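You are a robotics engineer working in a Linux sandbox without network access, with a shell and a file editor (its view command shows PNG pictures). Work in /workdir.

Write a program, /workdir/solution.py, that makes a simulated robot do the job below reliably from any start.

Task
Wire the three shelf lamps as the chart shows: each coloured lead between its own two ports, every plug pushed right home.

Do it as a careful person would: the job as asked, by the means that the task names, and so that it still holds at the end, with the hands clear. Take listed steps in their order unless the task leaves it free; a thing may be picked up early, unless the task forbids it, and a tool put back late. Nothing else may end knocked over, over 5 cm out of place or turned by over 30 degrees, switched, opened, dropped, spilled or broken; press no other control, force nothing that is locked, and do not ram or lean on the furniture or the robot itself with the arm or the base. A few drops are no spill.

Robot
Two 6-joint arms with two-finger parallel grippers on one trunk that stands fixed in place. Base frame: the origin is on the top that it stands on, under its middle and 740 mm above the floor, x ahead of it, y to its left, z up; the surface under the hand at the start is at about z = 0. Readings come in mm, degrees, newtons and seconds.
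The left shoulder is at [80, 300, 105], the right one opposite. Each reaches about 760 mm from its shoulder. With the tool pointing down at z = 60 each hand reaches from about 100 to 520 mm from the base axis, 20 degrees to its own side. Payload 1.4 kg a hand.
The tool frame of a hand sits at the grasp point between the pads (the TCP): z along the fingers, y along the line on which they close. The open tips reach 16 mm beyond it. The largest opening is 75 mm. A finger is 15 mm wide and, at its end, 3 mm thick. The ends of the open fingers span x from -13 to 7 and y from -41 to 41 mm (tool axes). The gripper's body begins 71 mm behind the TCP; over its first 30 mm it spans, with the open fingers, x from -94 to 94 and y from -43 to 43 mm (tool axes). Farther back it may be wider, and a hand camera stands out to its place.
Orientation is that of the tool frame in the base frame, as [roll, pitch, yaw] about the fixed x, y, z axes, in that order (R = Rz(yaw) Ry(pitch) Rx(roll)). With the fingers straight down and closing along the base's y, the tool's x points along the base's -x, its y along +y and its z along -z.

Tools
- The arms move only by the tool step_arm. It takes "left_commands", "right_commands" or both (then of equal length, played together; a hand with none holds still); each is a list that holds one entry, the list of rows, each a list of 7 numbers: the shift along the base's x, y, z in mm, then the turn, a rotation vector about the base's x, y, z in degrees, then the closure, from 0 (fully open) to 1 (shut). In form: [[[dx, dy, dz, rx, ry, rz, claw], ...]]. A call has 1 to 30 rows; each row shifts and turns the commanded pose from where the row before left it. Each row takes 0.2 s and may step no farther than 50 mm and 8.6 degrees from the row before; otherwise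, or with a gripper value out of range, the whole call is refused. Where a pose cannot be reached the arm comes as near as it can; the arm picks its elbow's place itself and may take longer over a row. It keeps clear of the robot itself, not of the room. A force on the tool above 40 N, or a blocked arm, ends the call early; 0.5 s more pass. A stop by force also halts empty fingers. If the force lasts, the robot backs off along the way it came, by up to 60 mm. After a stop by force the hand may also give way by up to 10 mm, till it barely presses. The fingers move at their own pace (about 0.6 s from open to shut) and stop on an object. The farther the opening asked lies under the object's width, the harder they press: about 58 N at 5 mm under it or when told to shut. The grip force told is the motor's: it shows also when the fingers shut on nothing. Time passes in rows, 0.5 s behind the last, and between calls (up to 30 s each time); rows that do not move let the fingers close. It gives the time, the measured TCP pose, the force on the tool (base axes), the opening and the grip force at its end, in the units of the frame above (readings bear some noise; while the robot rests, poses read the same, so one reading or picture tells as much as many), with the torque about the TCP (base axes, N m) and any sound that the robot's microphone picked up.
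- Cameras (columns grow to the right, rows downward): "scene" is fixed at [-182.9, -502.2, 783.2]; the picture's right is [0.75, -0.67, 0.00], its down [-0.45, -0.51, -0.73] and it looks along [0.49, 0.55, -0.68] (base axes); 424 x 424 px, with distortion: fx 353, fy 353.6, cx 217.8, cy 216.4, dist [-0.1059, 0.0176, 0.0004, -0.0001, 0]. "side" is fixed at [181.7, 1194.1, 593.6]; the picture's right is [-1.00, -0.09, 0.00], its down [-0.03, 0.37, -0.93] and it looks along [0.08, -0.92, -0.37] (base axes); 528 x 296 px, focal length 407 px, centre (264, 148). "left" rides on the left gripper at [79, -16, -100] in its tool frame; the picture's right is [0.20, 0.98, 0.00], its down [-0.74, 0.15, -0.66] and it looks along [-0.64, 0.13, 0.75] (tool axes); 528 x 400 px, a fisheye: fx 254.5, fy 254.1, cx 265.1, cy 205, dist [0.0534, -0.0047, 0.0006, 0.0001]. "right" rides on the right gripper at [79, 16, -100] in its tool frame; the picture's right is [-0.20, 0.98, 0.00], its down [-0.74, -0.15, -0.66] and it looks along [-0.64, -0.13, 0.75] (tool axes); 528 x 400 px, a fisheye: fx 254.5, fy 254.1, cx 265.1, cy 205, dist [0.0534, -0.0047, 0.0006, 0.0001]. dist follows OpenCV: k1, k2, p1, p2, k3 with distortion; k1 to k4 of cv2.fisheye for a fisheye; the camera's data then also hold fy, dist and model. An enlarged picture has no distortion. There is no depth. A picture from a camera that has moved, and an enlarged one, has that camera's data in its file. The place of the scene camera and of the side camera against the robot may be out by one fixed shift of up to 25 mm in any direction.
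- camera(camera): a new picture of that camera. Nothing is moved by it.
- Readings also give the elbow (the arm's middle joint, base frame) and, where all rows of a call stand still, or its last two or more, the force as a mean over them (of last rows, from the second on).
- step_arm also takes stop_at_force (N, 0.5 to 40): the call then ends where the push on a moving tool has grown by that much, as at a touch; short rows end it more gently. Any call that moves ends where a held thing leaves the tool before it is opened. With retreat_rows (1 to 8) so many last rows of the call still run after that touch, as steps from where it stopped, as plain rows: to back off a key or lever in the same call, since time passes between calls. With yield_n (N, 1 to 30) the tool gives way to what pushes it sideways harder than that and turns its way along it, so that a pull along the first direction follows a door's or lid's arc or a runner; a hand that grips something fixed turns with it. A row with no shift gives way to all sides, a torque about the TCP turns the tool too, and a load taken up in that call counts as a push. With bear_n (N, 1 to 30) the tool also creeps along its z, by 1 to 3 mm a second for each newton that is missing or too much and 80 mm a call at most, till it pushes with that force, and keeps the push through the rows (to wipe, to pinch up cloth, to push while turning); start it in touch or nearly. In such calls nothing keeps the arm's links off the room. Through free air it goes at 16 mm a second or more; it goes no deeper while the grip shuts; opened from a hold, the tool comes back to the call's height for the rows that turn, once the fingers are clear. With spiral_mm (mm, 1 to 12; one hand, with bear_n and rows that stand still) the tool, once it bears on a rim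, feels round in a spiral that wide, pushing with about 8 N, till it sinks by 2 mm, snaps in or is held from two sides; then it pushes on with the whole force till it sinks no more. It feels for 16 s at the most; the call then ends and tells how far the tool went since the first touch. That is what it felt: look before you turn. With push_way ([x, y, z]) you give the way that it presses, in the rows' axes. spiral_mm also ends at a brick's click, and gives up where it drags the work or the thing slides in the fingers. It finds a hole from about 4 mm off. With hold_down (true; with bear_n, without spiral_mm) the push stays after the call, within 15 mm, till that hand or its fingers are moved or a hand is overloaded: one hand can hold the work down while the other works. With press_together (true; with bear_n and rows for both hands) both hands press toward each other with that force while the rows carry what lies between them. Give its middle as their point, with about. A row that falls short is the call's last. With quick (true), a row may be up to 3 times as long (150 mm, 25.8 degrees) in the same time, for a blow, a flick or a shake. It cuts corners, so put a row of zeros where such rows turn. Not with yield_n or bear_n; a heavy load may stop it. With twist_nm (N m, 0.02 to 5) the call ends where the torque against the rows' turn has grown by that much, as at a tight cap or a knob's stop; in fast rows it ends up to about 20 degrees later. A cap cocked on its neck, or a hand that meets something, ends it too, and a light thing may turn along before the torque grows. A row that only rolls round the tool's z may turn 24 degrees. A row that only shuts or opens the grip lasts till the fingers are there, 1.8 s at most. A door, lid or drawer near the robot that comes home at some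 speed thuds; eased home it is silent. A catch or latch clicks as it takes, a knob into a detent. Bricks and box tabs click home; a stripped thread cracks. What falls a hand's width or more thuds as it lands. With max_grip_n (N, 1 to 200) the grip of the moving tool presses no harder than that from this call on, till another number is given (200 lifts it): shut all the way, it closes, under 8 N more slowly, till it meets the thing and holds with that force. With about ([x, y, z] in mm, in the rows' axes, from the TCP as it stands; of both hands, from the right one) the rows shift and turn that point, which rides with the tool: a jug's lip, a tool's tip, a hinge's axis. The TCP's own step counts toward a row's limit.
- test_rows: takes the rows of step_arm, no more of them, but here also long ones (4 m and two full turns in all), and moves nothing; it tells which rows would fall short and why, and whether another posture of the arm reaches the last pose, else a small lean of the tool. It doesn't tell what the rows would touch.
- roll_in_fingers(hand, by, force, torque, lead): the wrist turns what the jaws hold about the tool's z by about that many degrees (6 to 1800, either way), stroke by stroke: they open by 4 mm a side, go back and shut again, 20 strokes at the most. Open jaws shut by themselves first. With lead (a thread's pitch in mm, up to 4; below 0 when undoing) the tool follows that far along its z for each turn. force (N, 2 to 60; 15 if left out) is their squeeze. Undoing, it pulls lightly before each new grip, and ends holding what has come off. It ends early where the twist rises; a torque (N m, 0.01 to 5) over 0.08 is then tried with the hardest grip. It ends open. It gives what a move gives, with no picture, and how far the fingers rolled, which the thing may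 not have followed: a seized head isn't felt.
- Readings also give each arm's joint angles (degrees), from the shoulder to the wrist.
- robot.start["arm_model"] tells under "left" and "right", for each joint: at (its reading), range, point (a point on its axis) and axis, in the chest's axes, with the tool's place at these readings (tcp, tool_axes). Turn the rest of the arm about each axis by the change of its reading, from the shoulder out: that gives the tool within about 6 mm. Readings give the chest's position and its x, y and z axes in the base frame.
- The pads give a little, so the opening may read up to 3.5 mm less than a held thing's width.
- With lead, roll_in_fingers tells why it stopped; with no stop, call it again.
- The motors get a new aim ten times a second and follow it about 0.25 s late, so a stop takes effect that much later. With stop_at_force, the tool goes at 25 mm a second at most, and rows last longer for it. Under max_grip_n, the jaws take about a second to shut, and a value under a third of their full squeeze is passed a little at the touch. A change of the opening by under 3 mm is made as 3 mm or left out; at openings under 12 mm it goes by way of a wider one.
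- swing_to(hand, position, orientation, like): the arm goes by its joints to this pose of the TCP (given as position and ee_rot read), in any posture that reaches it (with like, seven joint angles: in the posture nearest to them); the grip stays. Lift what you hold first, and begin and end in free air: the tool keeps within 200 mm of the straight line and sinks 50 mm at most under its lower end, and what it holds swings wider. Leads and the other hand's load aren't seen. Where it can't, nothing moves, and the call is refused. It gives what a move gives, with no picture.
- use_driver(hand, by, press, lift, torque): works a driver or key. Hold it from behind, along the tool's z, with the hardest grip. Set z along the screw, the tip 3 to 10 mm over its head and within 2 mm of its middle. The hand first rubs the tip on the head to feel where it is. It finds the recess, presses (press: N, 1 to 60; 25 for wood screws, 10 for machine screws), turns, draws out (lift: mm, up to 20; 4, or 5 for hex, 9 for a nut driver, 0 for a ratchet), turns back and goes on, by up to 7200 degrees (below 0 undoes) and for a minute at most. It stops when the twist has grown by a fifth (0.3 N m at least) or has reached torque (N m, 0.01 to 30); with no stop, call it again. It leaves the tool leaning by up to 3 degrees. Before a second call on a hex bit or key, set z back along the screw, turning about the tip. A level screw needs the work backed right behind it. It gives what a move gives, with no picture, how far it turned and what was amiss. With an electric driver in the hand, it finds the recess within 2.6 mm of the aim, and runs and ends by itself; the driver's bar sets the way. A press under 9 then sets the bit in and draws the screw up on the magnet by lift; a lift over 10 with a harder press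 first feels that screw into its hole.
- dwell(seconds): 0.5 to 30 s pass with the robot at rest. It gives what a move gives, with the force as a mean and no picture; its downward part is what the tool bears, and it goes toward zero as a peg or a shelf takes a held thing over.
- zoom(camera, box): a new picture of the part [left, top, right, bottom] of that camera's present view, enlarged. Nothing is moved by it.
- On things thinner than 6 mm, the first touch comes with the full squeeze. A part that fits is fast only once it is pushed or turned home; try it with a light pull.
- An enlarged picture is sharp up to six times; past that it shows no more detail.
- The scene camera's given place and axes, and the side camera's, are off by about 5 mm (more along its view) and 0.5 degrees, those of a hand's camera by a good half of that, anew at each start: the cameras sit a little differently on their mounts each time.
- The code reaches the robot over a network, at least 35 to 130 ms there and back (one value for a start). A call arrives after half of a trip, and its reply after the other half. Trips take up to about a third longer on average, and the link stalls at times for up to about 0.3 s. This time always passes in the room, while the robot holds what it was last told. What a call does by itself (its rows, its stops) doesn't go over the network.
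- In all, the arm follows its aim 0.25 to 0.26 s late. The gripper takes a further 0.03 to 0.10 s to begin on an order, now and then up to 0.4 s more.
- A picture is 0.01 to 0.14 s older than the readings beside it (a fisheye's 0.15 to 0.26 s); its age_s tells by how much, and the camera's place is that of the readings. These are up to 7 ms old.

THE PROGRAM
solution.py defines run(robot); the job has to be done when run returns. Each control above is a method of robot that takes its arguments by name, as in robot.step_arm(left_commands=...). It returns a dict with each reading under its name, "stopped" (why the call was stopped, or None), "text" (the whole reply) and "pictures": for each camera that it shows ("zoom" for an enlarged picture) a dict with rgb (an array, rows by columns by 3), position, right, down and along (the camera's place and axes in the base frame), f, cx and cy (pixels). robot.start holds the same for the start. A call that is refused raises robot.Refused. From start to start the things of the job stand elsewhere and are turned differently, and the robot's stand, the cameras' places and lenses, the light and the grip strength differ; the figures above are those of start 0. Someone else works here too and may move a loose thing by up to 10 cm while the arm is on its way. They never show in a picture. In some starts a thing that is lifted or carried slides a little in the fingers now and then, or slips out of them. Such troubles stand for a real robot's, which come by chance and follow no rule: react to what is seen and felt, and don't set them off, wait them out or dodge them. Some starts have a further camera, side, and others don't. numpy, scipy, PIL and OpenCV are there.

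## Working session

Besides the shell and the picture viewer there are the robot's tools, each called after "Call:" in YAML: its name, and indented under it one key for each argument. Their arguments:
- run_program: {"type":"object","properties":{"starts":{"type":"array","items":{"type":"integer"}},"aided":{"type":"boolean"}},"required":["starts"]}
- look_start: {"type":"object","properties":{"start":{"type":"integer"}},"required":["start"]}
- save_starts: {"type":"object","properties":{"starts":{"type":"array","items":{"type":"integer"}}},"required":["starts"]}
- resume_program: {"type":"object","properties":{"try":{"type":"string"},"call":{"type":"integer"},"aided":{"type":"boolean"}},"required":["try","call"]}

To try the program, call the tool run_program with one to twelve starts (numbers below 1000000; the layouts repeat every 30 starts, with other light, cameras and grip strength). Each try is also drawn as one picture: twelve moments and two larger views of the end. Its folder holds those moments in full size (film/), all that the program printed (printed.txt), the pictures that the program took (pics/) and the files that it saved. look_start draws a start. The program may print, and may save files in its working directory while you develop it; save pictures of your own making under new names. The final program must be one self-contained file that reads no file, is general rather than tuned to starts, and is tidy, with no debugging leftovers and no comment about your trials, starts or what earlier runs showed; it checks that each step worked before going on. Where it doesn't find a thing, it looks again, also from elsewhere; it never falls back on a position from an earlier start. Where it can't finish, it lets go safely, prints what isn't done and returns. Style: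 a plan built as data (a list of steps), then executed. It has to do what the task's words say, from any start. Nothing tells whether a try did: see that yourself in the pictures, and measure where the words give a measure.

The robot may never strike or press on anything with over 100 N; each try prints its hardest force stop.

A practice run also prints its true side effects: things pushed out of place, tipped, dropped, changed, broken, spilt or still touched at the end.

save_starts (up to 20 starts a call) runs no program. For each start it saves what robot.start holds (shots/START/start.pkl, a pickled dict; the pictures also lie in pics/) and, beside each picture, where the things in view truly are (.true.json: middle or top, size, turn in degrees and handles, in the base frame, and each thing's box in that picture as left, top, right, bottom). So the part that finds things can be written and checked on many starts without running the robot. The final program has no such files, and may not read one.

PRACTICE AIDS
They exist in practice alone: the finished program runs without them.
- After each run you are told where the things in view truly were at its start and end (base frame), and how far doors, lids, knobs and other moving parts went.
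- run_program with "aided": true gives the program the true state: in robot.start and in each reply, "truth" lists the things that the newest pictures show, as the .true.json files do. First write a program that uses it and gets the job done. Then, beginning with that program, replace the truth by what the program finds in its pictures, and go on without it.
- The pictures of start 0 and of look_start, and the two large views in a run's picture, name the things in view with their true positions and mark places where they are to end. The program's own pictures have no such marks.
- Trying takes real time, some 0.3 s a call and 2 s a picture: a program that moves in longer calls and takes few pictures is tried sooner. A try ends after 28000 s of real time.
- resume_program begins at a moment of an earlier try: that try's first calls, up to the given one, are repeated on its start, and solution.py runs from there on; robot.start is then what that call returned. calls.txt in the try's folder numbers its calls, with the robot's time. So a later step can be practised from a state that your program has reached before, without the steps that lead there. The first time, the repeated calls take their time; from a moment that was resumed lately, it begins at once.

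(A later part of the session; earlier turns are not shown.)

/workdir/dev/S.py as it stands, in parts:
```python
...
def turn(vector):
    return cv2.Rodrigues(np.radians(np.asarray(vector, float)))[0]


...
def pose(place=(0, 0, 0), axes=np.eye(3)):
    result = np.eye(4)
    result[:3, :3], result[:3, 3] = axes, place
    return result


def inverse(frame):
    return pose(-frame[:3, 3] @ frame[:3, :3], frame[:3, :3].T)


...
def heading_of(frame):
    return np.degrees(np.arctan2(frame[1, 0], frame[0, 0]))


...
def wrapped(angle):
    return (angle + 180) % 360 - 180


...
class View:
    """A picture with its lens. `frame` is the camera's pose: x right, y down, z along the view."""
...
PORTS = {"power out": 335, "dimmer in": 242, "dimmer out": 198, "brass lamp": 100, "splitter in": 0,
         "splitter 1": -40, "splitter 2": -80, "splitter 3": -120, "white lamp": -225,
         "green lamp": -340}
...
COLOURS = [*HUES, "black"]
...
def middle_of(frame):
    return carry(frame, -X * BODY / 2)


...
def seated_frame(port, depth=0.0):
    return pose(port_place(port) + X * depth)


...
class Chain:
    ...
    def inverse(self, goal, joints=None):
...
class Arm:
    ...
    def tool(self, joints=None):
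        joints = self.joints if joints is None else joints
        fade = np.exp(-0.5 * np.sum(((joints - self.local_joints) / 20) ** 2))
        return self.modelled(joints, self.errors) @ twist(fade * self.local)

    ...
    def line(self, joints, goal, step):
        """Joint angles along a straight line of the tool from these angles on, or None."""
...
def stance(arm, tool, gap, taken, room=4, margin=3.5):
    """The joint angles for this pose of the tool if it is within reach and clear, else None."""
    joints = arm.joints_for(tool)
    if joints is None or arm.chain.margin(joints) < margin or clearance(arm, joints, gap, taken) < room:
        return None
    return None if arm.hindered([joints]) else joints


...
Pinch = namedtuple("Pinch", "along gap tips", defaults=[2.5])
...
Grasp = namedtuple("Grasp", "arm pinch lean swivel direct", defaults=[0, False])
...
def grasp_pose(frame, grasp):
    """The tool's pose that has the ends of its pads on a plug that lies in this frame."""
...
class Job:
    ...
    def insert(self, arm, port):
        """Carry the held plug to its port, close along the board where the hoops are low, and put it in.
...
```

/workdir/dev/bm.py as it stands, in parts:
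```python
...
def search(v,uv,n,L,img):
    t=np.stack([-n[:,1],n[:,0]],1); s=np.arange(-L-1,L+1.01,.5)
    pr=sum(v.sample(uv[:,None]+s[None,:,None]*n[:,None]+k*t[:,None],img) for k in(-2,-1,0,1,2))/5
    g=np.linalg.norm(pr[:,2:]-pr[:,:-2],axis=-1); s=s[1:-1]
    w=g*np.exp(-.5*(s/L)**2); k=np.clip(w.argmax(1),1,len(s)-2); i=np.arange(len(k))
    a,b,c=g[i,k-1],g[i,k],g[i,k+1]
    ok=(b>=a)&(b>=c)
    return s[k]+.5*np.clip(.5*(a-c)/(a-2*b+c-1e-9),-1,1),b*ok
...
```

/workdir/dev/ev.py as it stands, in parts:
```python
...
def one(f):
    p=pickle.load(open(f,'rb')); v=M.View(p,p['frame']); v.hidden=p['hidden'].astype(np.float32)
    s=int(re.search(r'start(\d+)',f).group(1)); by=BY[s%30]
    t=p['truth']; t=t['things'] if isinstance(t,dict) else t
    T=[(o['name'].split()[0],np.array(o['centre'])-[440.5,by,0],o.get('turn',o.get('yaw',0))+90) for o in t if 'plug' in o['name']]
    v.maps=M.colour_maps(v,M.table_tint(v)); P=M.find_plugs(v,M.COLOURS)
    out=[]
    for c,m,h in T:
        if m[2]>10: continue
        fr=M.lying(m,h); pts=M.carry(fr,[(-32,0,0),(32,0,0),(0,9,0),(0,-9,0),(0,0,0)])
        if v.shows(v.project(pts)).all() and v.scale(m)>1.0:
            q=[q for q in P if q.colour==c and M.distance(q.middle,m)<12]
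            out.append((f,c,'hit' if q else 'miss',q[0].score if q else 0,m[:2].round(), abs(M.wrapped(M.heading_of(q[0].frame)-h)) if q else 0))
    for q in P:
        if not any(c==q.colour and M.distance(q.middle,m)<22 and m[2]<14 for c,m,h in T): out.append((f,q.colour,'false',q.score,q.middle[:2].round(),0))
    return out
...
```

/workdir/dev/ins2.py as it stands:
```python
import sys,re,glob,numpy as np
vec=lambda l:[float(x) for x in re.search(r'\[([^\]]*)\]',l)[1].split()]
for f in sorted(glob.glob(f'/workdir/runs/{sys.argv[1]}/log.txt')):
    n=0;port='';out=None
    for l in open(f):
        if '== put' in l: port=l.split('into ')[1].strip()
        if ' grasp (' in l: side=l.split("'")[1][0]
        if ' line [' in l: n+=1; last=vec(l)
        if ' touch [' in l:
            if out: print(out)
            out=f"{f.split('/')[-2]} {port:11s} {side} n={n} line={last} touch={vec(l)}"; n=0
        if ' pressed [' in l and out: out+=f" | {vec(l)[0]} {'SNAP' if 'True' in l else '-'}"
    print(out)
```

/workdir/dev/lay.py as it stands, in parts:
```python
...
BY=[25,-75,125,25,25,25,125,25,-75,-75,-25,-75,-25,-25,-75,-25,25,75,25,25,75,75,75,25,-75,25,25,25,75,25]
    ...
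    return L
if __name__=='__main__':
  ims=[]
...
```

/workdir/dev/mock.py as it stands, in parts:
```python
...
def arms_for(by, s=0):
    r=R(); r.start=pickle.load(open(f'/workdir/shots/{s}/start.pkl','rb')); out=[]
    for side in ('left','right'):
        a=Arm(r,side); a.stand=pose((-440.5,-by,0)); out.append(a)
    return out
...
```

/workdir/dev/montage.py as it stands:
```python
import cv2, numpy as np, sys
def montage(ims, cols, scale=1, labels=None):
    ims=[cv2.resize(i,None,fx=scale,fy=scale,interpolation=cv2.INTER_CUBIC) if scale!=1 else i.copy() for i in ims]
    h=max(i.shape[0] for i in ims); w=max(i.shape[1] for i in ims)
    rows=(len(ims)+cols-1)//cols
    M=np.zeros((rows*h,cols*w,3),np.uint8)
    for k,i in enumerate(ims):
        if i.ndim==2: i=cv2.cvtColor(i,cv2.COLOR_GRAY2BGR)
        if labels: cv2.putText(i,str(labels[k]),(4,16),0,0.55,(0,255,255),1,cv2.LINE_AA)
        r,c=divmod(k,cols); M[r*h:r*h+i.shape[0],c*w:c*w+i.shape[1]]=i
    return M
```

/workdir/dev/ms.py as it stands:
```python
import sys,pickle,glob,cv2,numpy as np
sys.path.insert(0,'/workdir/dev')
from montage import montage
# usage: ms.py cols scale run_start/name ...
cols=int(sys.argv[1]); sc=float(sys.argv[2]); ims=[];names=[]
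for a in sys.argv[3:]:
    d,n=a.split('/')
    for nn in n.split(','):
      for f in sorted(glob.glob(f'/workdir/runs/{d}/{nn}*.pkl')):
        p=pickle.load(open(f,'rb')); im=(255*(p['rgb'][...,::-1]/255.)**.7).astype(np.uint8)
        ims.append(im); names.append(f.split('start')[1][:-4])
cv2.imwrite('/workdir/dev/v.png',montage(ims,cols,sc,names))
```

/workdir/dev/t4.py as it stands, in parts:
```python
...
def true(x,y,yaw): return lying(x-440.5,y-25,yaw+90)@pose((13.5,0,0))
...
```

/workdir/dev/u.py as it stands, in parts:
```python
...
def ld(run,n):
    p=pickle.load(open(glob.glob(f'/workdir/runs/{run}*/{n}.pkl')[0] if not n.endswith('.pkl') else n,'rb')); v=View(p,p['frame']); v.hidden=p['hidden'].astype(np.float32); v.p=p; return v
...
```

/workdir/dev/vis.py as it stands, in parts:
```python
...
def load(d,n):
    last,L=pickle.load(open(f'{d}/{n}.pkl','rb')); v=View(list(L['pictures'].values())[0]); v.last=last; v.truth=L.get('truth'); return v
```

View /workdir/dev/v.png

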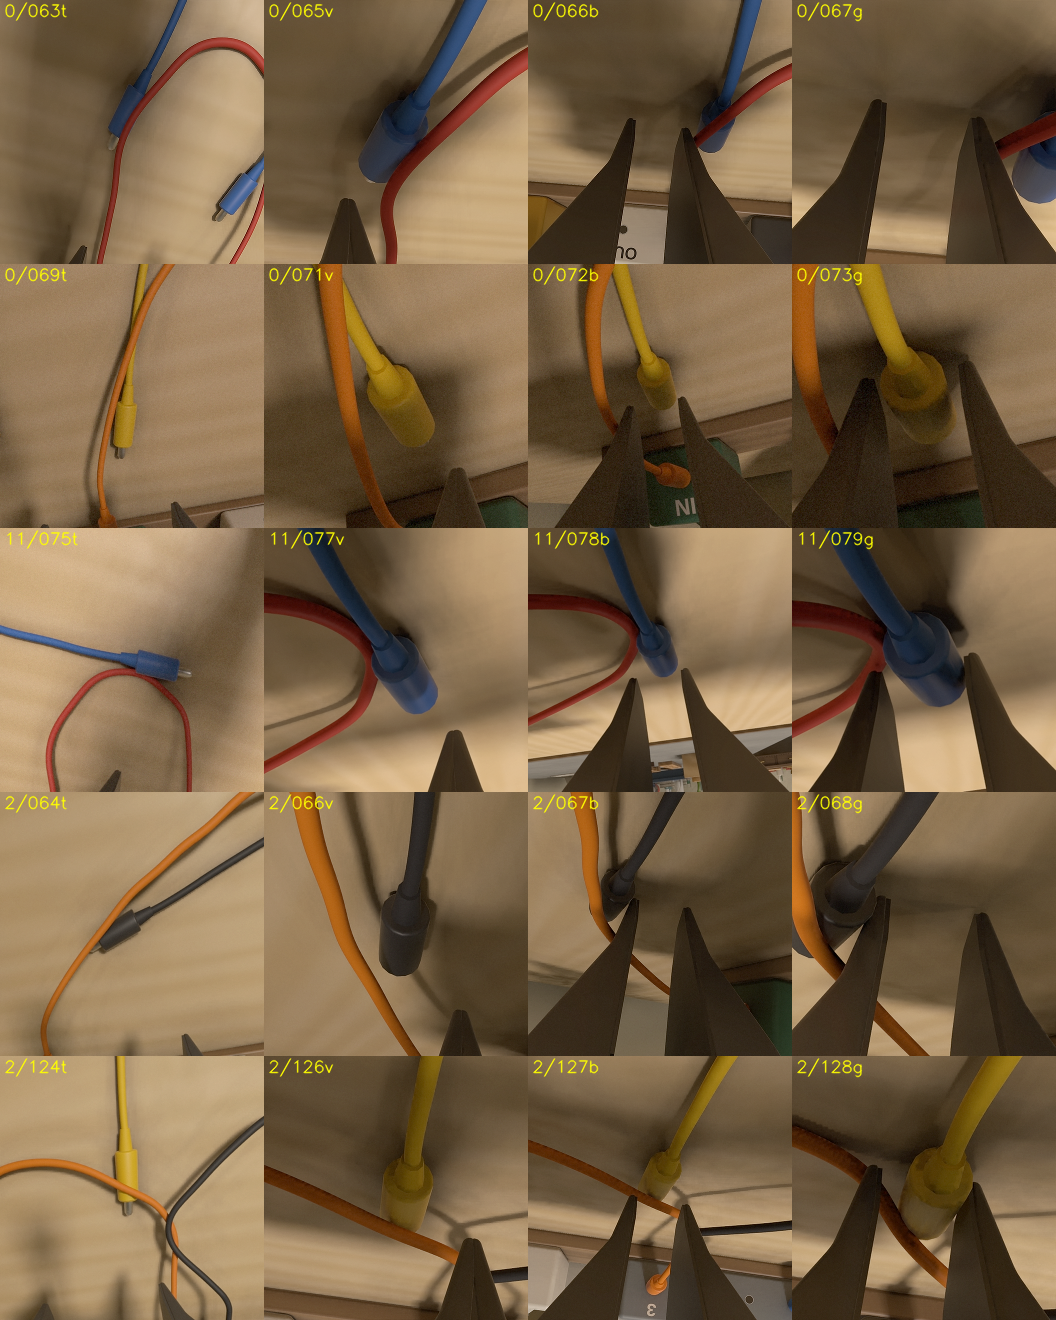

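```bash
cd /workdir && python dev/ins2.py '026*' | grep -v -E '^[^|]*\| [-0-9.]+ SNAP$' | cut -c1-200; awk '$1>=600 && $1<=607' runs/026_start2/log.txt | grep '~' | cut -c1-300;  awk '$1>=708 && $1<=800' runs/026_start2/log.txt | grep -E 'hold|pic|between|grasp|fix' | sed 's/  */ /g' | cut -c1-120;  awk '$1>=344 && $1<=420' runs/026_start3/log.txt | grep -E 'hold|pic|between|grasp|fix' | sed 's/  */ /g' | cut -c1-120; grep -E 'check .*\[' runs/026_start5/log.txt | cut -c1-120
```

```text
026_start0 splitter 2  l n=2 line=[-4.6, 0.5, 0.3] touch=[-3.0, 1.8, -3.4] | -5.0 - | 5.0 SNAP
026_start2 white lamp  l n=5 line=[-2.9, 0.4, 0.8] touch=[-3.4, 0.6, 3.8] | -5.8 - | -4.0 -
026_start2 white lamp  l n=4 line=[-2.3, 0.6, 0.7] touch=[-1.9, 1.7, 4.6] | -4.6 - | -3.8 -
026_start2 white lamp  l n=5 line=[-3.1, 0.5, -0.2] touch=[-2.0, 1.3, 1.9] | -4.5 - | -3.6 -
026_start2 white lamp  l n=6 line=[-2.0, 0.9, 0.8] touch=[-1.5, 1.8, 5.5]
026_start2 white lamp  l n=4 line=[-1.9, 1.2, -0.4] touch=[-4.5, 3.0, 5.4]
026_start2 white lamp  l n=3 line=[-1.6, 0.6, 0.9] touch=[-5.9, -0.5, 3.0] | -8.3 -
026_start3 brass lamp  r n=6 line=[-4.0, 0.8, -0.2] touch=[-10.8, 0.2, 0.8] | -13.8 -
026_start3 brass lamp  r n=5 line=[-3.1, -0.1, 0.3] touch=[-5.9, 3.5, 5.1]
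026_start4 splitter 2  r n=3 line=[-2.3, 0.8, -0.5] touch=[-3.6, 2.4, -1.3] | -6.0 - | -5.3 -
026_start4 splitter 3  r n=3 line=[-1.8, 0.4, -0.3] touch=[-3.3, -0.6, -0.3] | -4.8 - | -4.4 -
026_start5 splitter 1  r n=2 line=[-3.1, 0.3, 0.5] touch=[-1.9, -0.2, 1.1] | -3.7 - | 6.1 SNAP
026_start5 dimmer out  l n=3 line=[-1.5, 0.7, -0.3] touch=[-2.0, 1.9, 0.6] | 2.9 SNAP | 1.8 -
  606 c337     ~ r [ -77.2 -133.6  104.1] F [-6.3, -4.4, -3.1] ['right hand out of reach, approached as far as the arm can: row 1 (row 1: joint 4 at its end (1 is at the shoulder); short by 7.0 mm and 1.0 degrees)']
 714 c397 fix [-0.5 -0.3 -1. -0.2 0.1 0.3] 0.9 0
 714 c397 pic 132w
 714 c398 pic 133t
 714 c398 grasp ('left', (Pinch(along=16, gap=28.0, tips=2.5), 35, 0, True))
 729 c403 fix [-0.5 -1. 0.1 0.2 0.3 0.4] 0.92 1
 729 c403 pic 134w
 729 c404 pic 135v
 736 c408 pic 136g
 736 c408 between [-0.7 0.6 1.3 -0. -0.4 -0.2] 0.91
 739 c411 pic 137h
 739 c411 hold [ 0.5 0.5 0.5 0. -0.9 -0.1] 0.94
 746 c414 fix [ 0.2 -1.9 -1. -0.3 -0.3 0.1] 0.74 0
 746 c414 pic 138w
 746 c415 pic 139h
 746 c415 hold [ 0.2 0.1 -0.1 0. 0.3 0.3] 0.99
 775 c426 fix [ 1. -0.4 1.8 0. 0.4 0. ] 0.66 0
 775 c426 pic 140w
 775 c427 pic 141h
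 775 c427 hold [-0. 0.1 0. -0. -0.5 0.2] 0.94
 344 c198 fix [ 0.5 -0. -0.2 -0.1 0.1 0. ] 0.84 3
 344 c198 pic 064w
 344 c199 pic 065t
 344 c201 grasp ('right', (Pinch(along=16, gap=20, tips=2.5), 41, 0, True))
 350 c204 fix [-0.6 -1.3 0.4 -0.1 -0.1 -0.2] 0.83 3
 350 c204 pic 066w
 350 c205 pic 067v
 363 c211 pic 068g
 363 c211 between [ 1.8 -1.9 -0.7 -0. -0.5 -7.5] 0.98
 366 c214 pic 069h
 366 c214 hold [-7.9 2.1 -3.1 0. 11.6 1.2] 0.67
 374 c218 fix [-1.1 -0.9 0. -0. 0.4 -0.2] 0.78 1
 374 c218 pic 070w
 374 c219 pic 071h
 374 c219 hold [ 1.7 -3.2 -0.2 -0. 1.3 -2.6] 0.78
 398 c230 fix [-1.5 -2.6 2.2 -0.6 -0. -0.1] 0.71 1
 398 c230 pic 072w
 398 c231 pic 073h
 398 c231 hold [ 3.2 -0.5 -0.1 -0. 0.6 -1.1] 0.71
 417 c239 fix [-0.3 -1.6 -0. -0.5 0.1 0. ] 0.72 1
 417 c239 pic 074w
 417 c240 pic 075h
 417 c240 hold [ 2.4 -0.9 -1.2 -0. 2.7 -3.2] 0.75
  573 c332   check power out 0.24 [0.98, 1.0] [  7.1 -95.7 119.4] [427.0]
  576 c335   check dimmer in 0.13 [0.94, 1.0] [  7.5 -93.3 120.5] [427.0]
  586 c339   check dimmer out -0.59 [0.94, 1.0] [  1.   90.3 121.2] [427.0]
  586 c340   check brass lamp -0.2 [0.95, 1.0] [  1.  188.3 121.2] [427.0]
  586 c341   check splitter in 0.06 [0.91, 1.0] [  1.  288.3 121.2] [427.0]
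  592 c344   check splitter 1 0.22 [0.97, 1.0] [  4.1  90.3 122.9] [427.0]
  592 c345   check splitter 2 0.17 [0.92, 0.65] [  4.7 130.3 122.9] [427.0]
  592 c346   check splitter 3 1.63 [0.95, 0.98] [  4.2 170.3 122.9] [425.0]
  604 c350   check splitter 3 1.21 [0.95, 1.0] [  -3.6 -146.4  123.3] [425.0]
  633 c365   check white lamp -0.35 [0.94, 0.94] [ -1.   79.3 149.3] [427.0]
  633 c366   check green lamp 0.19 [0.79, 0.97] [ -0.5 194.3 149.3] [427.0]
  644 c370   check splitter 3 -0.76 [0.89, 0.94] [ -3.3 -79.8 155.9] [427.0]
  644 c371   check splitter 2 -0.49 [0.9, 1.0] [  -3.2 -119.8  155.9] [427.0]
  644 c372   check splitter 1 -0.58 [0.94, 1.0] [  -3.  -159.8  155.9] [427.0]
  644 c373   check splitter in -0.6 [0.98, 0.74] [  -2.9 -199.8  155.9] [427.0]
  655 c377   check brass lamp 0.25 [0.92, 1.0] [  8.9 142.  174.1] [427.0]
  660 c380   check dimmer out 0.06 [0.95, 1.0] [ 10.4  89.3 119.6] [427.0]
  671 c384   check dimmer in -0.1 [0.94, 1.0] [  5.8 -99.5 120. ] [427.0]
  671 c385   check power out -0.02 [0.87, 0.88] [   6.  -192.5  120. ] [427.0]
```

```bash
cd /workdir && awk '$1>=593 && $1<=608' runs/026_start2/log.txt | sed 's/  */ /g' | cut -c1-200; grep -n -E '^33[4-8]' runs/026_start2/calls.txt | cut -c1-400; cd dev; python - <<'E'
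from mock import *
a=arms_for(125)[1]; print(a.chain.low,a.chain.high)
for n in ('114w','115w','116w','117w','118w','119w'):
    try: v=ld('026_start2',n); print(n,v.p['side'],v.p['joints'])
    except Exception as e: pass
E
```

```text
 593 c327 == put a yellow plug into splitter 1
 599 c330 fix [ 0.5 -1.1 0.4 -0.3 -0.1 0. ] 0.84 1
 599 c330 pic 108w
 599 c331 pic 109c
 599 c331 seen yel[ -92.8 -103.1]35/0.93
 599 c332 pic 110t
 599 c332 top [-102.8 -133.1] 1 0.18 1205 1233
 603 c334 fix [ 0.2 -0.8 -0.3 -0.1 -0. -0. ] 0.84 1
 603 c334 pic 111w
 603 c335 pic 112c
 603 c335 seen yel[ -91.8 -104.8]33/0.91
 603 c336 pic 113t
 603 c336 top [ -91.7 -104.5] 33 0.97 869 1842
 603 c336 pinch Pinch(along=22, gap=20, tips=2.5) 79.2
 603 c336 grasp ('left', (Pinch(along=16, gap=18, tips=2.5), 35, 0, True))
 606 c337 ~ r [ -77.2 -133.6 104.1] F [-6.3, -4.4, -3.1] ['right hand out of reach, approached as far as the arm can: row 1 (row 1: joint 4 at its end (1 is at the shoulder); short by 7.0 mm and 1.0 d
 606 c337 !! the right arm fell short
 606 c337 plan splitter 1 white lamp
 606 c337 == put a yellow plug into splitter 1
 608 c339 fix [-0.4 -0.8 -0.1 0. -0.1 -0.2] 0.85 1
 608 c339 pic 114w
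 608 c340 pic 115c
 608 c340 seen yel[ -90.7 -105.7]30/0.92
 608 c341 pic 116t
 608 c341 top [ -91.6 -104.9] 33 0.98 874 1917
 608 c341 pinch Pinch(along=22, gap=20, tips=2.5) 77.5
 608 c341 grasp ('left', (Pinch(along=16, gap=18, tips=2.5), 35, 0, True))
334:334 603.3 s camera
335:335 604.5 s zoom
336:336 604.9 s zoom
337:337 606.2 s step_arm
338:338 607.8 s step_arm
[-148.  -88.    2.  -88.    2. -118.] [173. 118. 175.  88. 178. 118.]
114w right [41.38 43.28 50.79 85.58 90.96 40.48]
117w right [43.26 39.   59.59 82.03 90.52 42.17]
118w right [49.08 25.21 92.16 61.81 90.34 49.08]
119w right [41.43 42.65 50.91 83.88 91.   40.39]
```

```bash
cd /workdir/dev && python ms.py 4 0.6 026_start2/138w,139h,140w,141h 026_start3/065t,068g,069h,070w,071h,072w,073h,075h
```

```text
(no output)
```

View /workdir/dev/v.png

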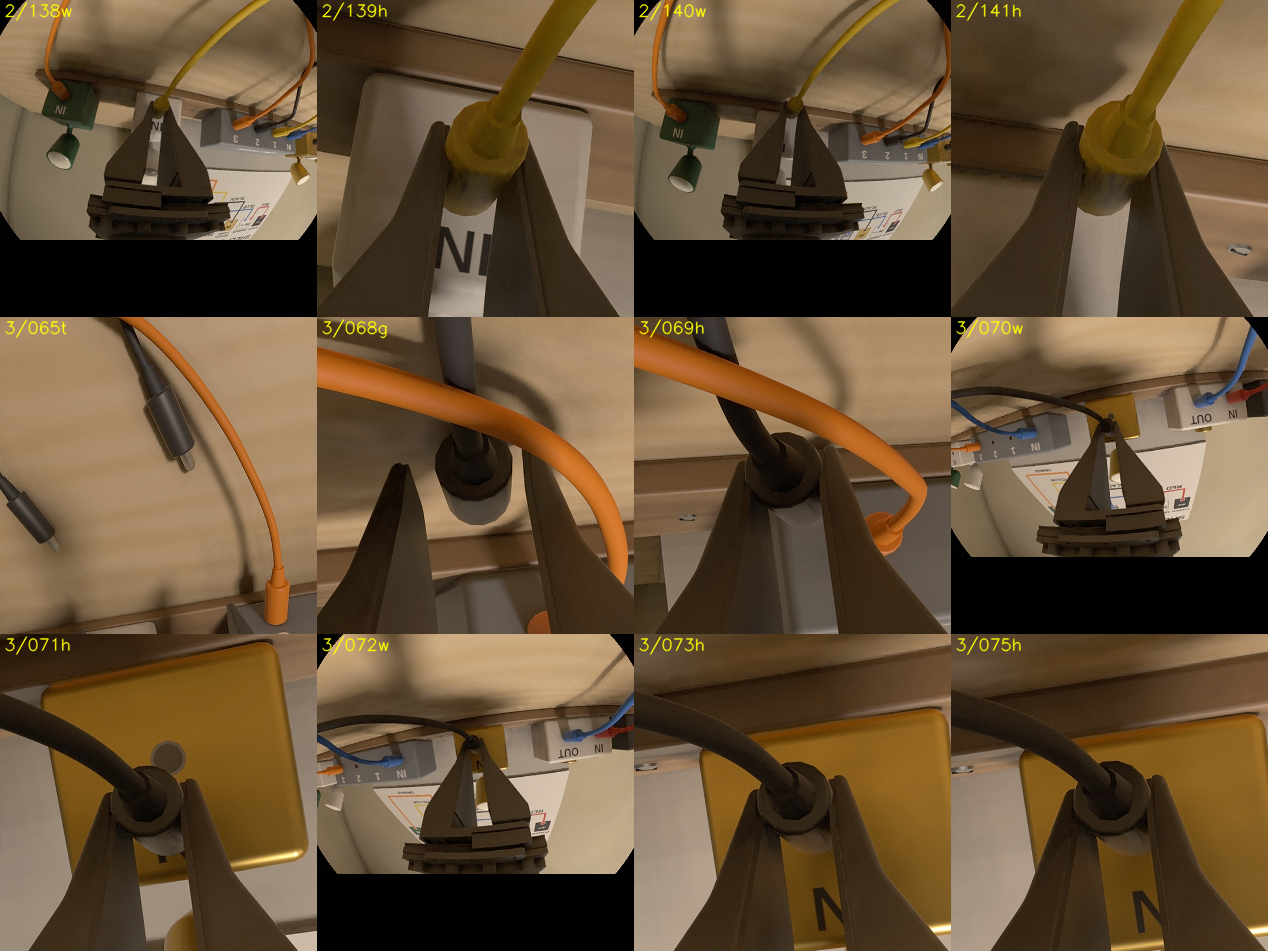

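```bash
cd /workdir/dev && cat > ins3.py <<'E'
from u import *
import re
rows=[]
for log in sorted(sum([glob.glob(f'/workdir/runs/{g}/log.txt') for g in sys.argv[1:]],[])):
    cur=None
    for l in open(log):
        m=re.search(r'== put a (\w+) plug into (.*)',l)
        if m: port=m.group(2); colour=m.group(1)
        m=re.search(r'pic (\d+h)',l)
        if m: h=m.group(1)
        m=re.search(r'fix \[.*\] ([\d.]+) (\d+)',l)
        if m: fx=m.groups()
        m=re.search(r'touch \[(.*)\]',l)
        if m:
            p=pickle.load(open(log[:-7]+h+'.pkl','rb')); tool=p['frame']@inverse(p['mount'])
            lean=np.degrees(np.arctan2(tool[0,2],-tool[2,2]))
            cur=dict(run=log.split('/')[-2],port=port,side=p['side'][0],j=p['joints'],lean=lean,touch=np.array(m.group(1).split(),float),n=0,ok=False,fx=fx); rows.append(cur)
        if 'pressed' in l and cur and not cur['ok']:
            cur['n']+=1; cur['ok']='True' in l
        if '==' in l: cur=None
rows.sort(key=lambda r:r['j'][2])
for lo,hi in ((0,55),(55,65),(65,75),(75,90),(90,110),(110,180)):
    R=[r for r in rows if lo<=r['j'][2]<hi]
    if R: print(lo,hi,len(R),'ok',sum(r['ok'] for r in R),'first press',sum(r['ok'] and r['n']==1 for r in R),'touch',np.mean([r['touch'] for r in R],0),np.std([r['touch'] for r in R],0))
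for r in rows:
    if not r['ok']: print(r['run'],r['port'],r['side'],r['j'].round(),round(r['lean']),r['touch'],r['fx'])
E
python ins3.py '025*' '026*'
```

```text
0 55 3 ok 1 first press 0 touch [-0.2   2.03  7.63] [0.5  0.54 1.93]
55 65 9 ok 2 first press 2 touch [-3.19  0.32  3.22] [1.36 1.84 1.84]
65 75 2 ok 1 first press 1 touch [-6.3   1.5   0.35] [4.5  1.3  0.45]
75 90 10 ok 9 first press 8 touch [-2.73  0.35  0.23] [1.48 2.09 1.95]
90 110 22 ok 21 first press 19 touch [-2.8   0.04  0.45] [1.29 2.15 0.87]
110 180 86 ok 84 first press 82 touch [-2.92 -0.05  0.51] [1.43 1.71 0.61]
025_start25 brass lamp r [ 58.  53.  51.  57. 124.  50.] 38 [0.1 1.6 4.9] ('0.73', '2')
025_start25 brass lamp r [ 58.  52.  54.  53. 125.  49.] 40 [-0.9  2.8  9.1] ('0.73', '1')
025_start25 brass lamp r [ 58.  49.  57.  52. 127.  48.] 42 [-4.2  0.3  3.9] ('0.69', '2')
026_start2 white lamp l [ 54.  48.  59.  54. 116.  52.] 32 [-4.5  3.   5.4] ('0.7', '0')
026_start2 white lamp l [ 54.  48.  59.  53. 116.  52.] 32 [-1.5  1.8  5.5] ('0.67', '0')
026_start2 white lamp l [ 53.  48.  59.  52. 115.  51.] 31 [-5.9 -0.5  3. ] ('0.66', '0')
026_start2 white lamp l [ 54.  47.  60.  52. 116.  53.] 32 [-2.   1.3  1.9] ('0.68', '0')
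026_start2 white lamp l [ 54.  47.  60.  53. 117.  53.] 33 [-1.9  1.7  4.6] ('0.66', '0')
026_start2 white lamp l [ 55.  45.  60.  52. 117.  53.] 35 [-3.4  0.6  3.8] ('0.74', '0')
026_start3 brass lamp r [ 60.  42.  72.  33. 133.  48.] 53 [-10.8   0.2   0.8] ('0.78', '1')
026_start3 brass lamp r [ 60.  43.  76.  29. 133.  44.] 54 [-5.9  3.5  5.1] ('0.71', '1')
026_start4 splitter 2 r [ 42.  15. 108.  27. 111.  37.] 34 [-3.6  2.4 -1.3] ('0.71', '3')
026_start4 splitter 3 r [ 41.   5. 127.   6. 117.  30.] 46 [-3.3 -0.6 -0.3] ('0.7', '0')
025_start21 power out l [-22.  -3. 128.  18.  79. -17.] 35 [-5.7 -3.2 -1.8] ('0.9', '2')
```

```bash
cd /workdir/dev && python - <<'E'
from mock import *
for n in ('026_start4/077g','026_start4/078h','026_start3/068g','026_start3/069h','026_start3/075h'):
    v=ld(*n.split('/')); t=v.p['truth']; t=t['things'] if isinstance(t,dict) else t
    print(n, 'est mid',middle_of(v.p['plug'])+[440.5,25,0],'tilt',np.degrees(np.arcsin(-v.p['plug'][2,0])).round(1), 'guess', middle_of(v.p['guess'])+[440.5,25,0])
    for o in t:
        if v.p['colour'] in o['name'] and 'plug' in o['name']: print('  ',o)
class Rb(R):
    def test_rows(s,**k): return dict(text='every row is in reach')
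for by in (-75,-25,25,75,125):
    arms=arms_for(by); line=[]
    for port in PORTS:
        best=0
        for a in arms:
            a.robot=Rb()
            f=seated_frame(port); j=stance(a,grasp_pose(f,Grasp(a,Pinch(16,28),35)),28,set(),4,8)
            if j is not None: best=max(best,j[2])
        line.append(round(best))
    print(by,line)
E
```

```text
026_start4/077g est mid [332.87  -6.95   9.17] tilt 16.1 guess [334.6   -5.38   6.5 ]
   {'name': 'orange barrel plug', 'centre': [337.0, -3.0, 9.0], 'size': [13.0, 13.0, 46.0], 'yaw': -17.0, 'tilt': 75, 'foot_top_z': [-4.0, 23.0]}
   {'name': 'orange barrel plug', 'centre': [427.0, -315.0, 34.0], 'size': [13.0, 13.0, 46.0], 'yaw': -91.0, 'tilt': 89, 'foot_top_z': [27.0, 42.0]}
026_start4/078h est mid [337.69  -6.37  33.5 ] tilt 19.8 guess [336.68  -5.73  34.78]
   {'name': 'orange barrel plug', 'centre': [340.0, -2.0, 34.0], 'size': [13.0, 13.0, 46.0], 'yaw': -14.0, 'tilt': 77, 'foot_top_z': [21.0, 47.0]}
   {'name': 'orange barrel plug', 'centre': [427.0, -315.0, 34.0], 'size': [13.0, 13.0, 46.0], 'yaw': -91.0, 'tilt': 89, 'foot_top_z': [27.0, 42.0]}
026_start3/068g est mid [ 333.53 -140.9     5.7 ] tilt -0.5 guess [ 331.65 -141.47    6.5 ]
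   {'name': 'black barrel plug', 'centre': [333.0, -141.0, 7.0], 'size': [13.0, 13.0, 46.0], 'yaw': -74.0, 'tilt': 90, 'foot_top_z': [0.0, 13.0]}
   {'name': 'black barrel plug', 'centre': [360.0, -226.0, 7.0], 'size': [13.0, 13.0, 46.0], 'yaw': -72.0, 'tilt': 90, 'foot_top_z': [0.0, 13.0]}
026_start3/069h est mid [ 324.84 -144.38   34.83] tilt 11.6 guess [ 332.66 -143.21   35.3 ]
   {'name': 'black barrel plug', 'centre': [333.0, -142.0, 36.0], 'size': [13.0, 13.0, 46.0], 'yaw': -67.0, 'tilt': 89, 'foot_top_z': [29.0, 43.0]}
   {'name': 'black barrel plug', 'centre': [360.0, -226.0, 7.0], 'size': [13.0, 13.0, 46.0], 'yaw': -72.0, 'tilt': 90, 'foot_top_z': [0.0, 13.0]}
026_start3/075h est mid [411.28 120.34  26.04] tilt 2.3 guess [408.87 120.56  26.57]
   {'name': 'black barrel plug', 'centre': [411.0, 122.0, 29.0], 'size': [13.0, 13.0, 46.0], 'yaw': -89.0, 'tilt': 103, 'foot_top_z': [17.0, 41.0]}
   {'name': 'black barrel plug', 'centre': [399.0, -199.0, 8.0], 'size': [13.0, 13.0, 46.0], 'yaw': -150.0, 'tilt': 85, 'foot_top_z': [-3.0, 18.0]}
-75 [125, 119, 113, 95, 106, 112, 117, 122, 126, 121]
-25 [126, 123, 119, 106, 95, 104, 111, 116, 125, 124]
25 [125, 126, 124, 114, 95, 93, 102, 109, 122, 126]
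75 [121, 126, 126, 120, 106, 98, 91, 100, 117, 126]
125 [116, 124, 126, 124, 114, 107, 100, 91, 110, 123]
```

```bash
cd /workdir/dev && cat > evh.py <<'E'
import sys,glob,pickle,re,importlib,numpy as np
from multiprocessing import Pool
sys.path.insert(0,'/workdir/dev')
from u import *
from lay import BY
def load(f):
    p=pickle.load(open(f,'rb')); v=View(p,p['frame']); v.hidden=p['hidden'].astype(np.float32); v.p=p
    by=BY[int(re.search(r'start(\d+)',f).group(1))%30]; t=p['truth']; t=t['things'] if isinstance(t,dict) else t
    T=[o for o in t if 'plug' in o['name'] and p['colour'] in o['name']]
    m=middle_of(p['guess'])
    if not T: return None
    o=min(T,key=lambda o:np.linalg.norm(np.array(o['centre'])-[440.5,by,0]-m)); c=np.array(o['centre'])-[440.5,by,0]
    if np.linalg.norm(c-m)>15: return None
    h=o['yaw']+90; 
    if abs(wrapped(h-heading_of(p['guess'])))>90: h+=180
    v.true=pose(c,turn(Z*h)@turn(Y*(90-o.get('tilt',90))))@pose(X*13); return v
def err(v,f):
    d=(middle_of(f)-middle_of(v.true))@v.true[:3,:3]
    return np.r_[d,np.degrees(np.arcsin(-f[2,0])-np.arcsin(-v.true[2,0])),wrapped(heading_of(f)-heading_of(v.true))]
def report(R,big=(4,7)):
    for c in COLOURS:
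        E=np.array([r[2] for r in R if r[1]==c]); print(c,len(E),'mean',E.mean(0),'sd',E.std(0),'big',((abs(E[:,0])>big[0])|(abs(E[:,3])>big[1])).sum())
    for r in R:
        if abs(r[2][0])>big[0] or abs(r[2][3])>big[1]: print(r[0].split('runs/')[1],r[1],r[2].round(1),*r[3:])
def one(f):
    v=load(f)
    return v and (f,v.p['colour'],err(v,v.p['plug']),'guess',err(v,v.p['guess']).round(1))
if __name__=='__main__':
    fs=sorted(glob.glob(f'/workdir/runs/{sys.argv[1]}/*{sys.argv[2]}.pkl'))
    report([r for r in Pool(2).map(one,fs) if r])
E
python evh.py '02[56]*' h; python evh.py '02[56]*' g
```

```text
red 50 mean [ 1.39  0.62  0.05 -0.19  0.2 ] sd [1.1  0.74 0.74 0.86 0.39] big 0
orange 59 mean [ 1.52  0.22  0.   -0.   -0.72] sd [1.9  1.54 0.96 2.37 2.03] big 12
yellow 57 mean [ 3.   -0.24 -0.46 -0.72  0.09] sd [1.55 0.67 0.75 0.64 0.66] big 15
blue 60 mean [1.4  0.24 0.22 0.25 0.03] sd [1.39 0.64 0.85 1.48 1.15] big 1
black 56 mean [ 2.35 -0.08 -0.3   0.21  0.51] sd [2.49 0.87 0.99 3.64 3.33] big 18
025_start0/051h.pkl black [ 4.7  0.8 -1.2 -1.3  0.6] guess [ 5.1  0.9 -1.4 -1.8  0.5]
025_start0/065h.pkl black [ 4.9 -0.5 -0.8 -0.6  0.3] guess [ 4.6 -0.5 -0.7 -0.7  0.5]
025_start0/110h.pkl yellow [ 4.7 -0.6 -0.6 -1.3  0.4] guess [ 4.  -0.3 -0.4 -1.3 -0.1]
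025_start1/065h.pkl black [ 4.3  0.5 -0.9 -0.3  1.7] guess [ 4.3  0.5 -0.9 -0.3  1.7]
025_start1/067h.pkl black [ 4.3 -0.3 -1.1 -0.2  0.8] guess [ 4.7  0.1 -1.6  0.3  0.9]
025_start11/027h.pkl orange [ 4.2 -0.4 -1.2 -0.8  0.2] guess [ 3.5 -0.3 -1.   0.3 -0.1]
025_start21/058h.pkl yellow [ 4.6 -1.4 -0.4 -1.4 -0.4] guess [ 4.8 -0.8 -0.5 -1.3 -0.9]
025_start21/060h.pkl yellow [ 4.4 -0.8 -0.8 -0.6  0.3] guess [ 4.6 -0.7 -0.9 -1.   1. ]
025_start21/081h.pkl orange [ 4.3 -0.3 -2.  -2.9  0.9] guess [ 4.6  0.4 -2.4 -2.7 -0.1]
025_start21/090h.pkl orange [ 4.3 -1.4 -1.  -0.4  0.1] guess [ 2.4 -0.9 -0.3  0.1 -0.6]
025_start25/081h.pkl black [ 4.3 -0.6 -0.5 -0.4 -0.5] guess [ 3.5 -0.4 -0.3  1.7 -1.2]
025_start25/083h.pkl black [ 4.3 -0.1 -0.9 -0.3 -1.2] guess [ 3.7  0.  -0.8  0.6 -0.8]
025_start25/085h.pkl black [ 5.  -0.5 -0.9 -1.4 -0.3] guess [ 5.1 -0.5 -0.8 -1.3 -0.8]
025_start25/109h.pkl yellow [-4.3  0.5  1.4 -1.2  0.6] guess [-5.1  0.9  2.7  1.6 -0.1]
025_start25/117h.pkl yellow [ 4.5 -0.3 -0.4 -0.9 -0.4] guess [ 3.3 -0.4  0.1 -0.8 -1.3]
025_start7/025h.pkl orange [ 4.  -0.6 -1.1 -0.6 -0.2] guess [ 3.6 -0.4 -0.9  0.5 -0.3]
025_start7/073h.pkl black [ 4.8  1.3 -1.2 -2.7 -0.9] guess [ 1.7  0.4  0.5  1.6 -0.2]
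025_start7/101h.pkl yellow [ 4.1 -0.6  0.7 -0.8  1.1] guess [ 4.  -0.3  0.6 -1.5  0.1]
025_start7/103h.pkl yellow [ 4.8  0.1 -0.9 -2.7  0. ] guess [ 4.2  0.3 -0.5 -0.9  0.9]
025_start7/109h.pkl yellow [ 4.9  0.2 -1.1 -1.2 -0.4] guess [ 4.1  0.5 -0.4 -0.7  0.7]
026_start0/050h.pkl black [ 4.1 -0.1  0.8 -1.1  0.3] guess [ 5.8 -0.7  0.2 -0.6  0.1]
026_start0/052h.pkl black [ 4.2  0.5 -1.1 -0.5 -0. ] guess [ 4.4  0.6 -1.1 -1.  -0.1]
026_start0/058h.pkl black [ 4.6  1.8  0.7 -2.1 16.2] guess [ 5.5  1.2 -2.4 -5.8 16.2]
026_start0/060h.pkl black [ 4.6  0.7 -1.4 -1.4  3.8] guess [ 4.4  0.8 -1.6 -1.6  3.7]
026_start11/113h.pkl yellow [ 4.2 -0.2  0.  -1.2 -0.8] guess [ 4.   0.3  0.5 -0.1 -1.3]
026_start11/115h.pkl yellow [ 4.5 -1.2 -1.6 -1.  -0. ] guess [ 4.5 -1.2 -1.6 -0.9  0.5]
026_start2/027h.pkl orange [ 4.1 -0.4 -0.7 -0.5 -0.3] guess [ 3.2 -0.3 -0.3  0.5 -0.9]
026_start3/016h.pkl orange [ 4.5 -2.1 -0.7 -1.  -0. ] guess [ 5.  -1.4 -1.2 -0.4  0.2]
026_start3/018h.pkl orange [ 4.2 -0.6 -0.8 -0.9 -0.3] guess [ 4.6 -0.7 -0.9 -1.2 -0.3]
026_start3/028h.pkl orange [ 4.2 -0.8 -1.2 -1.9  0.5] guess [ 3.5 -0.7 -0.7 -1.2  0.5]
026_start3/069h.pkl black [-8.4  1.  -1.3 10.6  0.5] guess [-0.8 -1.  -0.7 -1.  -0.7]
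026_start3/071h.pkl black [-5.5 -0.5 -1.5 12.2 -1.3] guess [-7.2  2.  -1.2 10.8  1.3]
026_start3/073h.pkl black [-2.3 -1.  -2.8 12.3 -2. ] guess [-5.5 -0.7 -2.2 11.7 -0.9]
026_start3/075h.pkl black [-0.4 -1.7 -2.9 15.3 -4.1] guess [-2.6 -1.4 -1.9 12.7 -0.9]
026_start3/091h.pkl yellow [ 4.3 -0.  -0.5 -1.1 -0.3] guess [ 4.2  0.5 -0.7 -1.  -0.3]
026_start3/093h.pkl yellow [ 4.4 -1.1 -0.9 -0.8  0.2] guess [ 4.3 -1.  -0.9 -0.8  0.5]
026_start4/041h.pkl black [ 5.7 -2.6  0.2 -1.  -0.1] guess [ 7.3 -2.2  0.2  0.1 -0.2]
026_start4/053h.pkl yellow [ 4.7 -0.5 -1.1 -1.2 -0.2] guess [ 4.5 -0.4 -1.  -0.1  0.1]
026_start4/061h.pkl yellow [ 4.1 -0.7 -0.6 -0.4  0.5] guess [ 4.  -0.6 -0.6 -0.7  0.8]
026_start4/078h.pkl orange [-4.6  1.2 -1.6  6.8 -7.7] guess [-4.5  2.3 -0.2  3.3 -4.1]
026_start4/109h.pkl blue [ 5.4 -1.4 -0.2 -5.5 -4.9] guess [ 4.3 -1.6 -1.2 -1.3 -1.9]
026_start4/123h.pkl orange [ 0.7  6.   0.2  7.1 -5.1] guess [  6.2   6.9  -1.3 -12.4  -1.3]
026_start4/143h.pkl orange [ 4.3 -1.6 -2.4  7.6 -4.7] guess [ 6.1 -1.1 -1.  -1.2 -1.2]
026_start4/145h.pkl orange [ 1.5 -1.1 -2.   8.3  0. ] guess [ 2.2 -1.1 -1.9  7.6  0.7]
026_start5/041h.pkl black [ 5.3 -1.1  0.  -0.6  0.4] guess [ 5.9 -0.6 -0.2  0.6  0.5]
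026_start5/052h.pkl yellow [ 4.   0.  -1.3 -1.   0.4] guess [ 3.3  0.2 -1.1  0.6  0.6]
red 26 mean [ 0.24  0.75 -0.3   0.31  0.07] sd [1.48 1.21 0.74 0.58 0.41] big 0
orange 37 mean [-0.01  0.76 -1.07 -1.41 -0.09] sd [3.85 2.09 1.23 3.71 1.64] big 7
yellow 31 mean [ 2.27 -0.54 -0.91 -0.35  0.13] sd [1.73 0.82 0.87 0.71 0.4 ] big 4
blue 34 mean [ 1.09  0.72  0.03  0.34 -0.03] sd [1.79 1.06 1.11 1.51 1.86] big 2
black 28 mean [ 3.07 -0.11 -0.87 -0.78  0.94] sd [2.46 1.12 0.72 2.19 3.68] big 9
025_start0/048g.pkl black [ 6.7 -0.  -1.  -3.8 -2.3] guess [ 2.5 -0.2 -0.5  0.   0.2]
025_start0/062g.pkl black [ 5.5 -0.1 -0.8  1.1  1. ] guess [ 1.1  0.6 -0.5 -0.  -0.1]
025_start1/064g.pkl black [ 4.1 -0.4 -0.9 -1.3  0.6] guess [ 1.4 -0.1 -0.5  0.   0.1]
025_start1/092g.pkl blue [ 4.4  0.5  0.9 -1.2  0.3] guess [ 4.2  0.5 -0.5 -0.  -0. ]
025_start21/057g.pkl yellow [ 4.6 -0.9 -1.4 -1.2  0.1] guess [ 3.6 -0.5 -1.2 -1.   0.1]
025_start21/079g.pkl orange [ 5.6 -0.6 -3.  -5.4  0. ] guess [  1.8   0.   -2.2 -12.    0.3]
025_start21/080g.pkl orange [ 5.8 -0.3 -2.6 -3.2 -0.3] guess [ 5.6 -0.6 -3.  -5.4  0. ]
025_start25/108g.pkl yellow [-4.6  2.5  1.7  2.   0.1] guess [-1.3  1.7 -0.5  0.   0.6]
026_start0/049g.pkl black [ 5.1  0.3 -1.  -0.3 -1.3] guess [ 2.2  0.5 -0.5  0.  -0.6]
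026_start0/057g.pkl black [  8.3   1.8  -3.3 -10.4  14.8] guess [ 5.3 -1.6 -4.1 -5.   9.1]
026_start11/112g.pkl yellow [ 4.6 -1.1 -0.7 -0.2  0.2] guess [ 2.2  0.  -0.5 -0.  -0. ]
026_start3/090g.pkl yellow [ 4.5 -1.  -0.2 -1.   0.4] guess [ 1.4 -0.   0.5 -0.  -0.1]
026_start4/039g.pkl black [ 7.1 -1.5 -1.6  0.2  1.3] guess [ 0.6 -0.1 -0.5  0.   0.1]
026_start4/040g.pkl black [ 6.5 -2.  -1.4  0.2  0.8] guess [ 7.1 -1.5 -1.6  0.2  1.3]
026_start4/077g.pkl orange [-4.9  2.8 -1.1  1.1 -7.4] guess [ -2.2   1.6  -3.2 -15.   -1. ]
026_start4/084g.pkl orange [-12.    3.8  -4.   -6.7   3.4] guess [ -3.5   3.1  -3.2 -10.    3.1]
026_start4/108g.pkl blue [ 4.7  0.5 -0.4 -1.4 -2.9] guess [ 4.4  0.  -0.8 -9.  -4. ]
026_start4/122g.pkl orange [  5.7   5.2  -3.7 -15.4   2.5] guess [  2.2   3.6  -3.  -15.   -1. ]
026_start4/129g.pkl orange [ -6.1   2.3  -4.5 -15.8   2. ] guess [  1.4   1.   -3.3 -16.   -2.1]
026_start4/140g.pkl orange [-12.6   7.4  -2.8  -2.   -0.4] guess [ -2.4   3.3  -3.  -11.   -2. ]
026_start5/039g.pkl black [ 5.9 -1.9 -0.7  0.7  0.4] guess [ 1.7 -0.8 -0.5  0.   0. ]
026_start5/040g.pkl black [ 5.4 -1.7 -0.6  0.8  0.2] guess [ 5.9 -1.9 -0.7  0.7  0.4]
```

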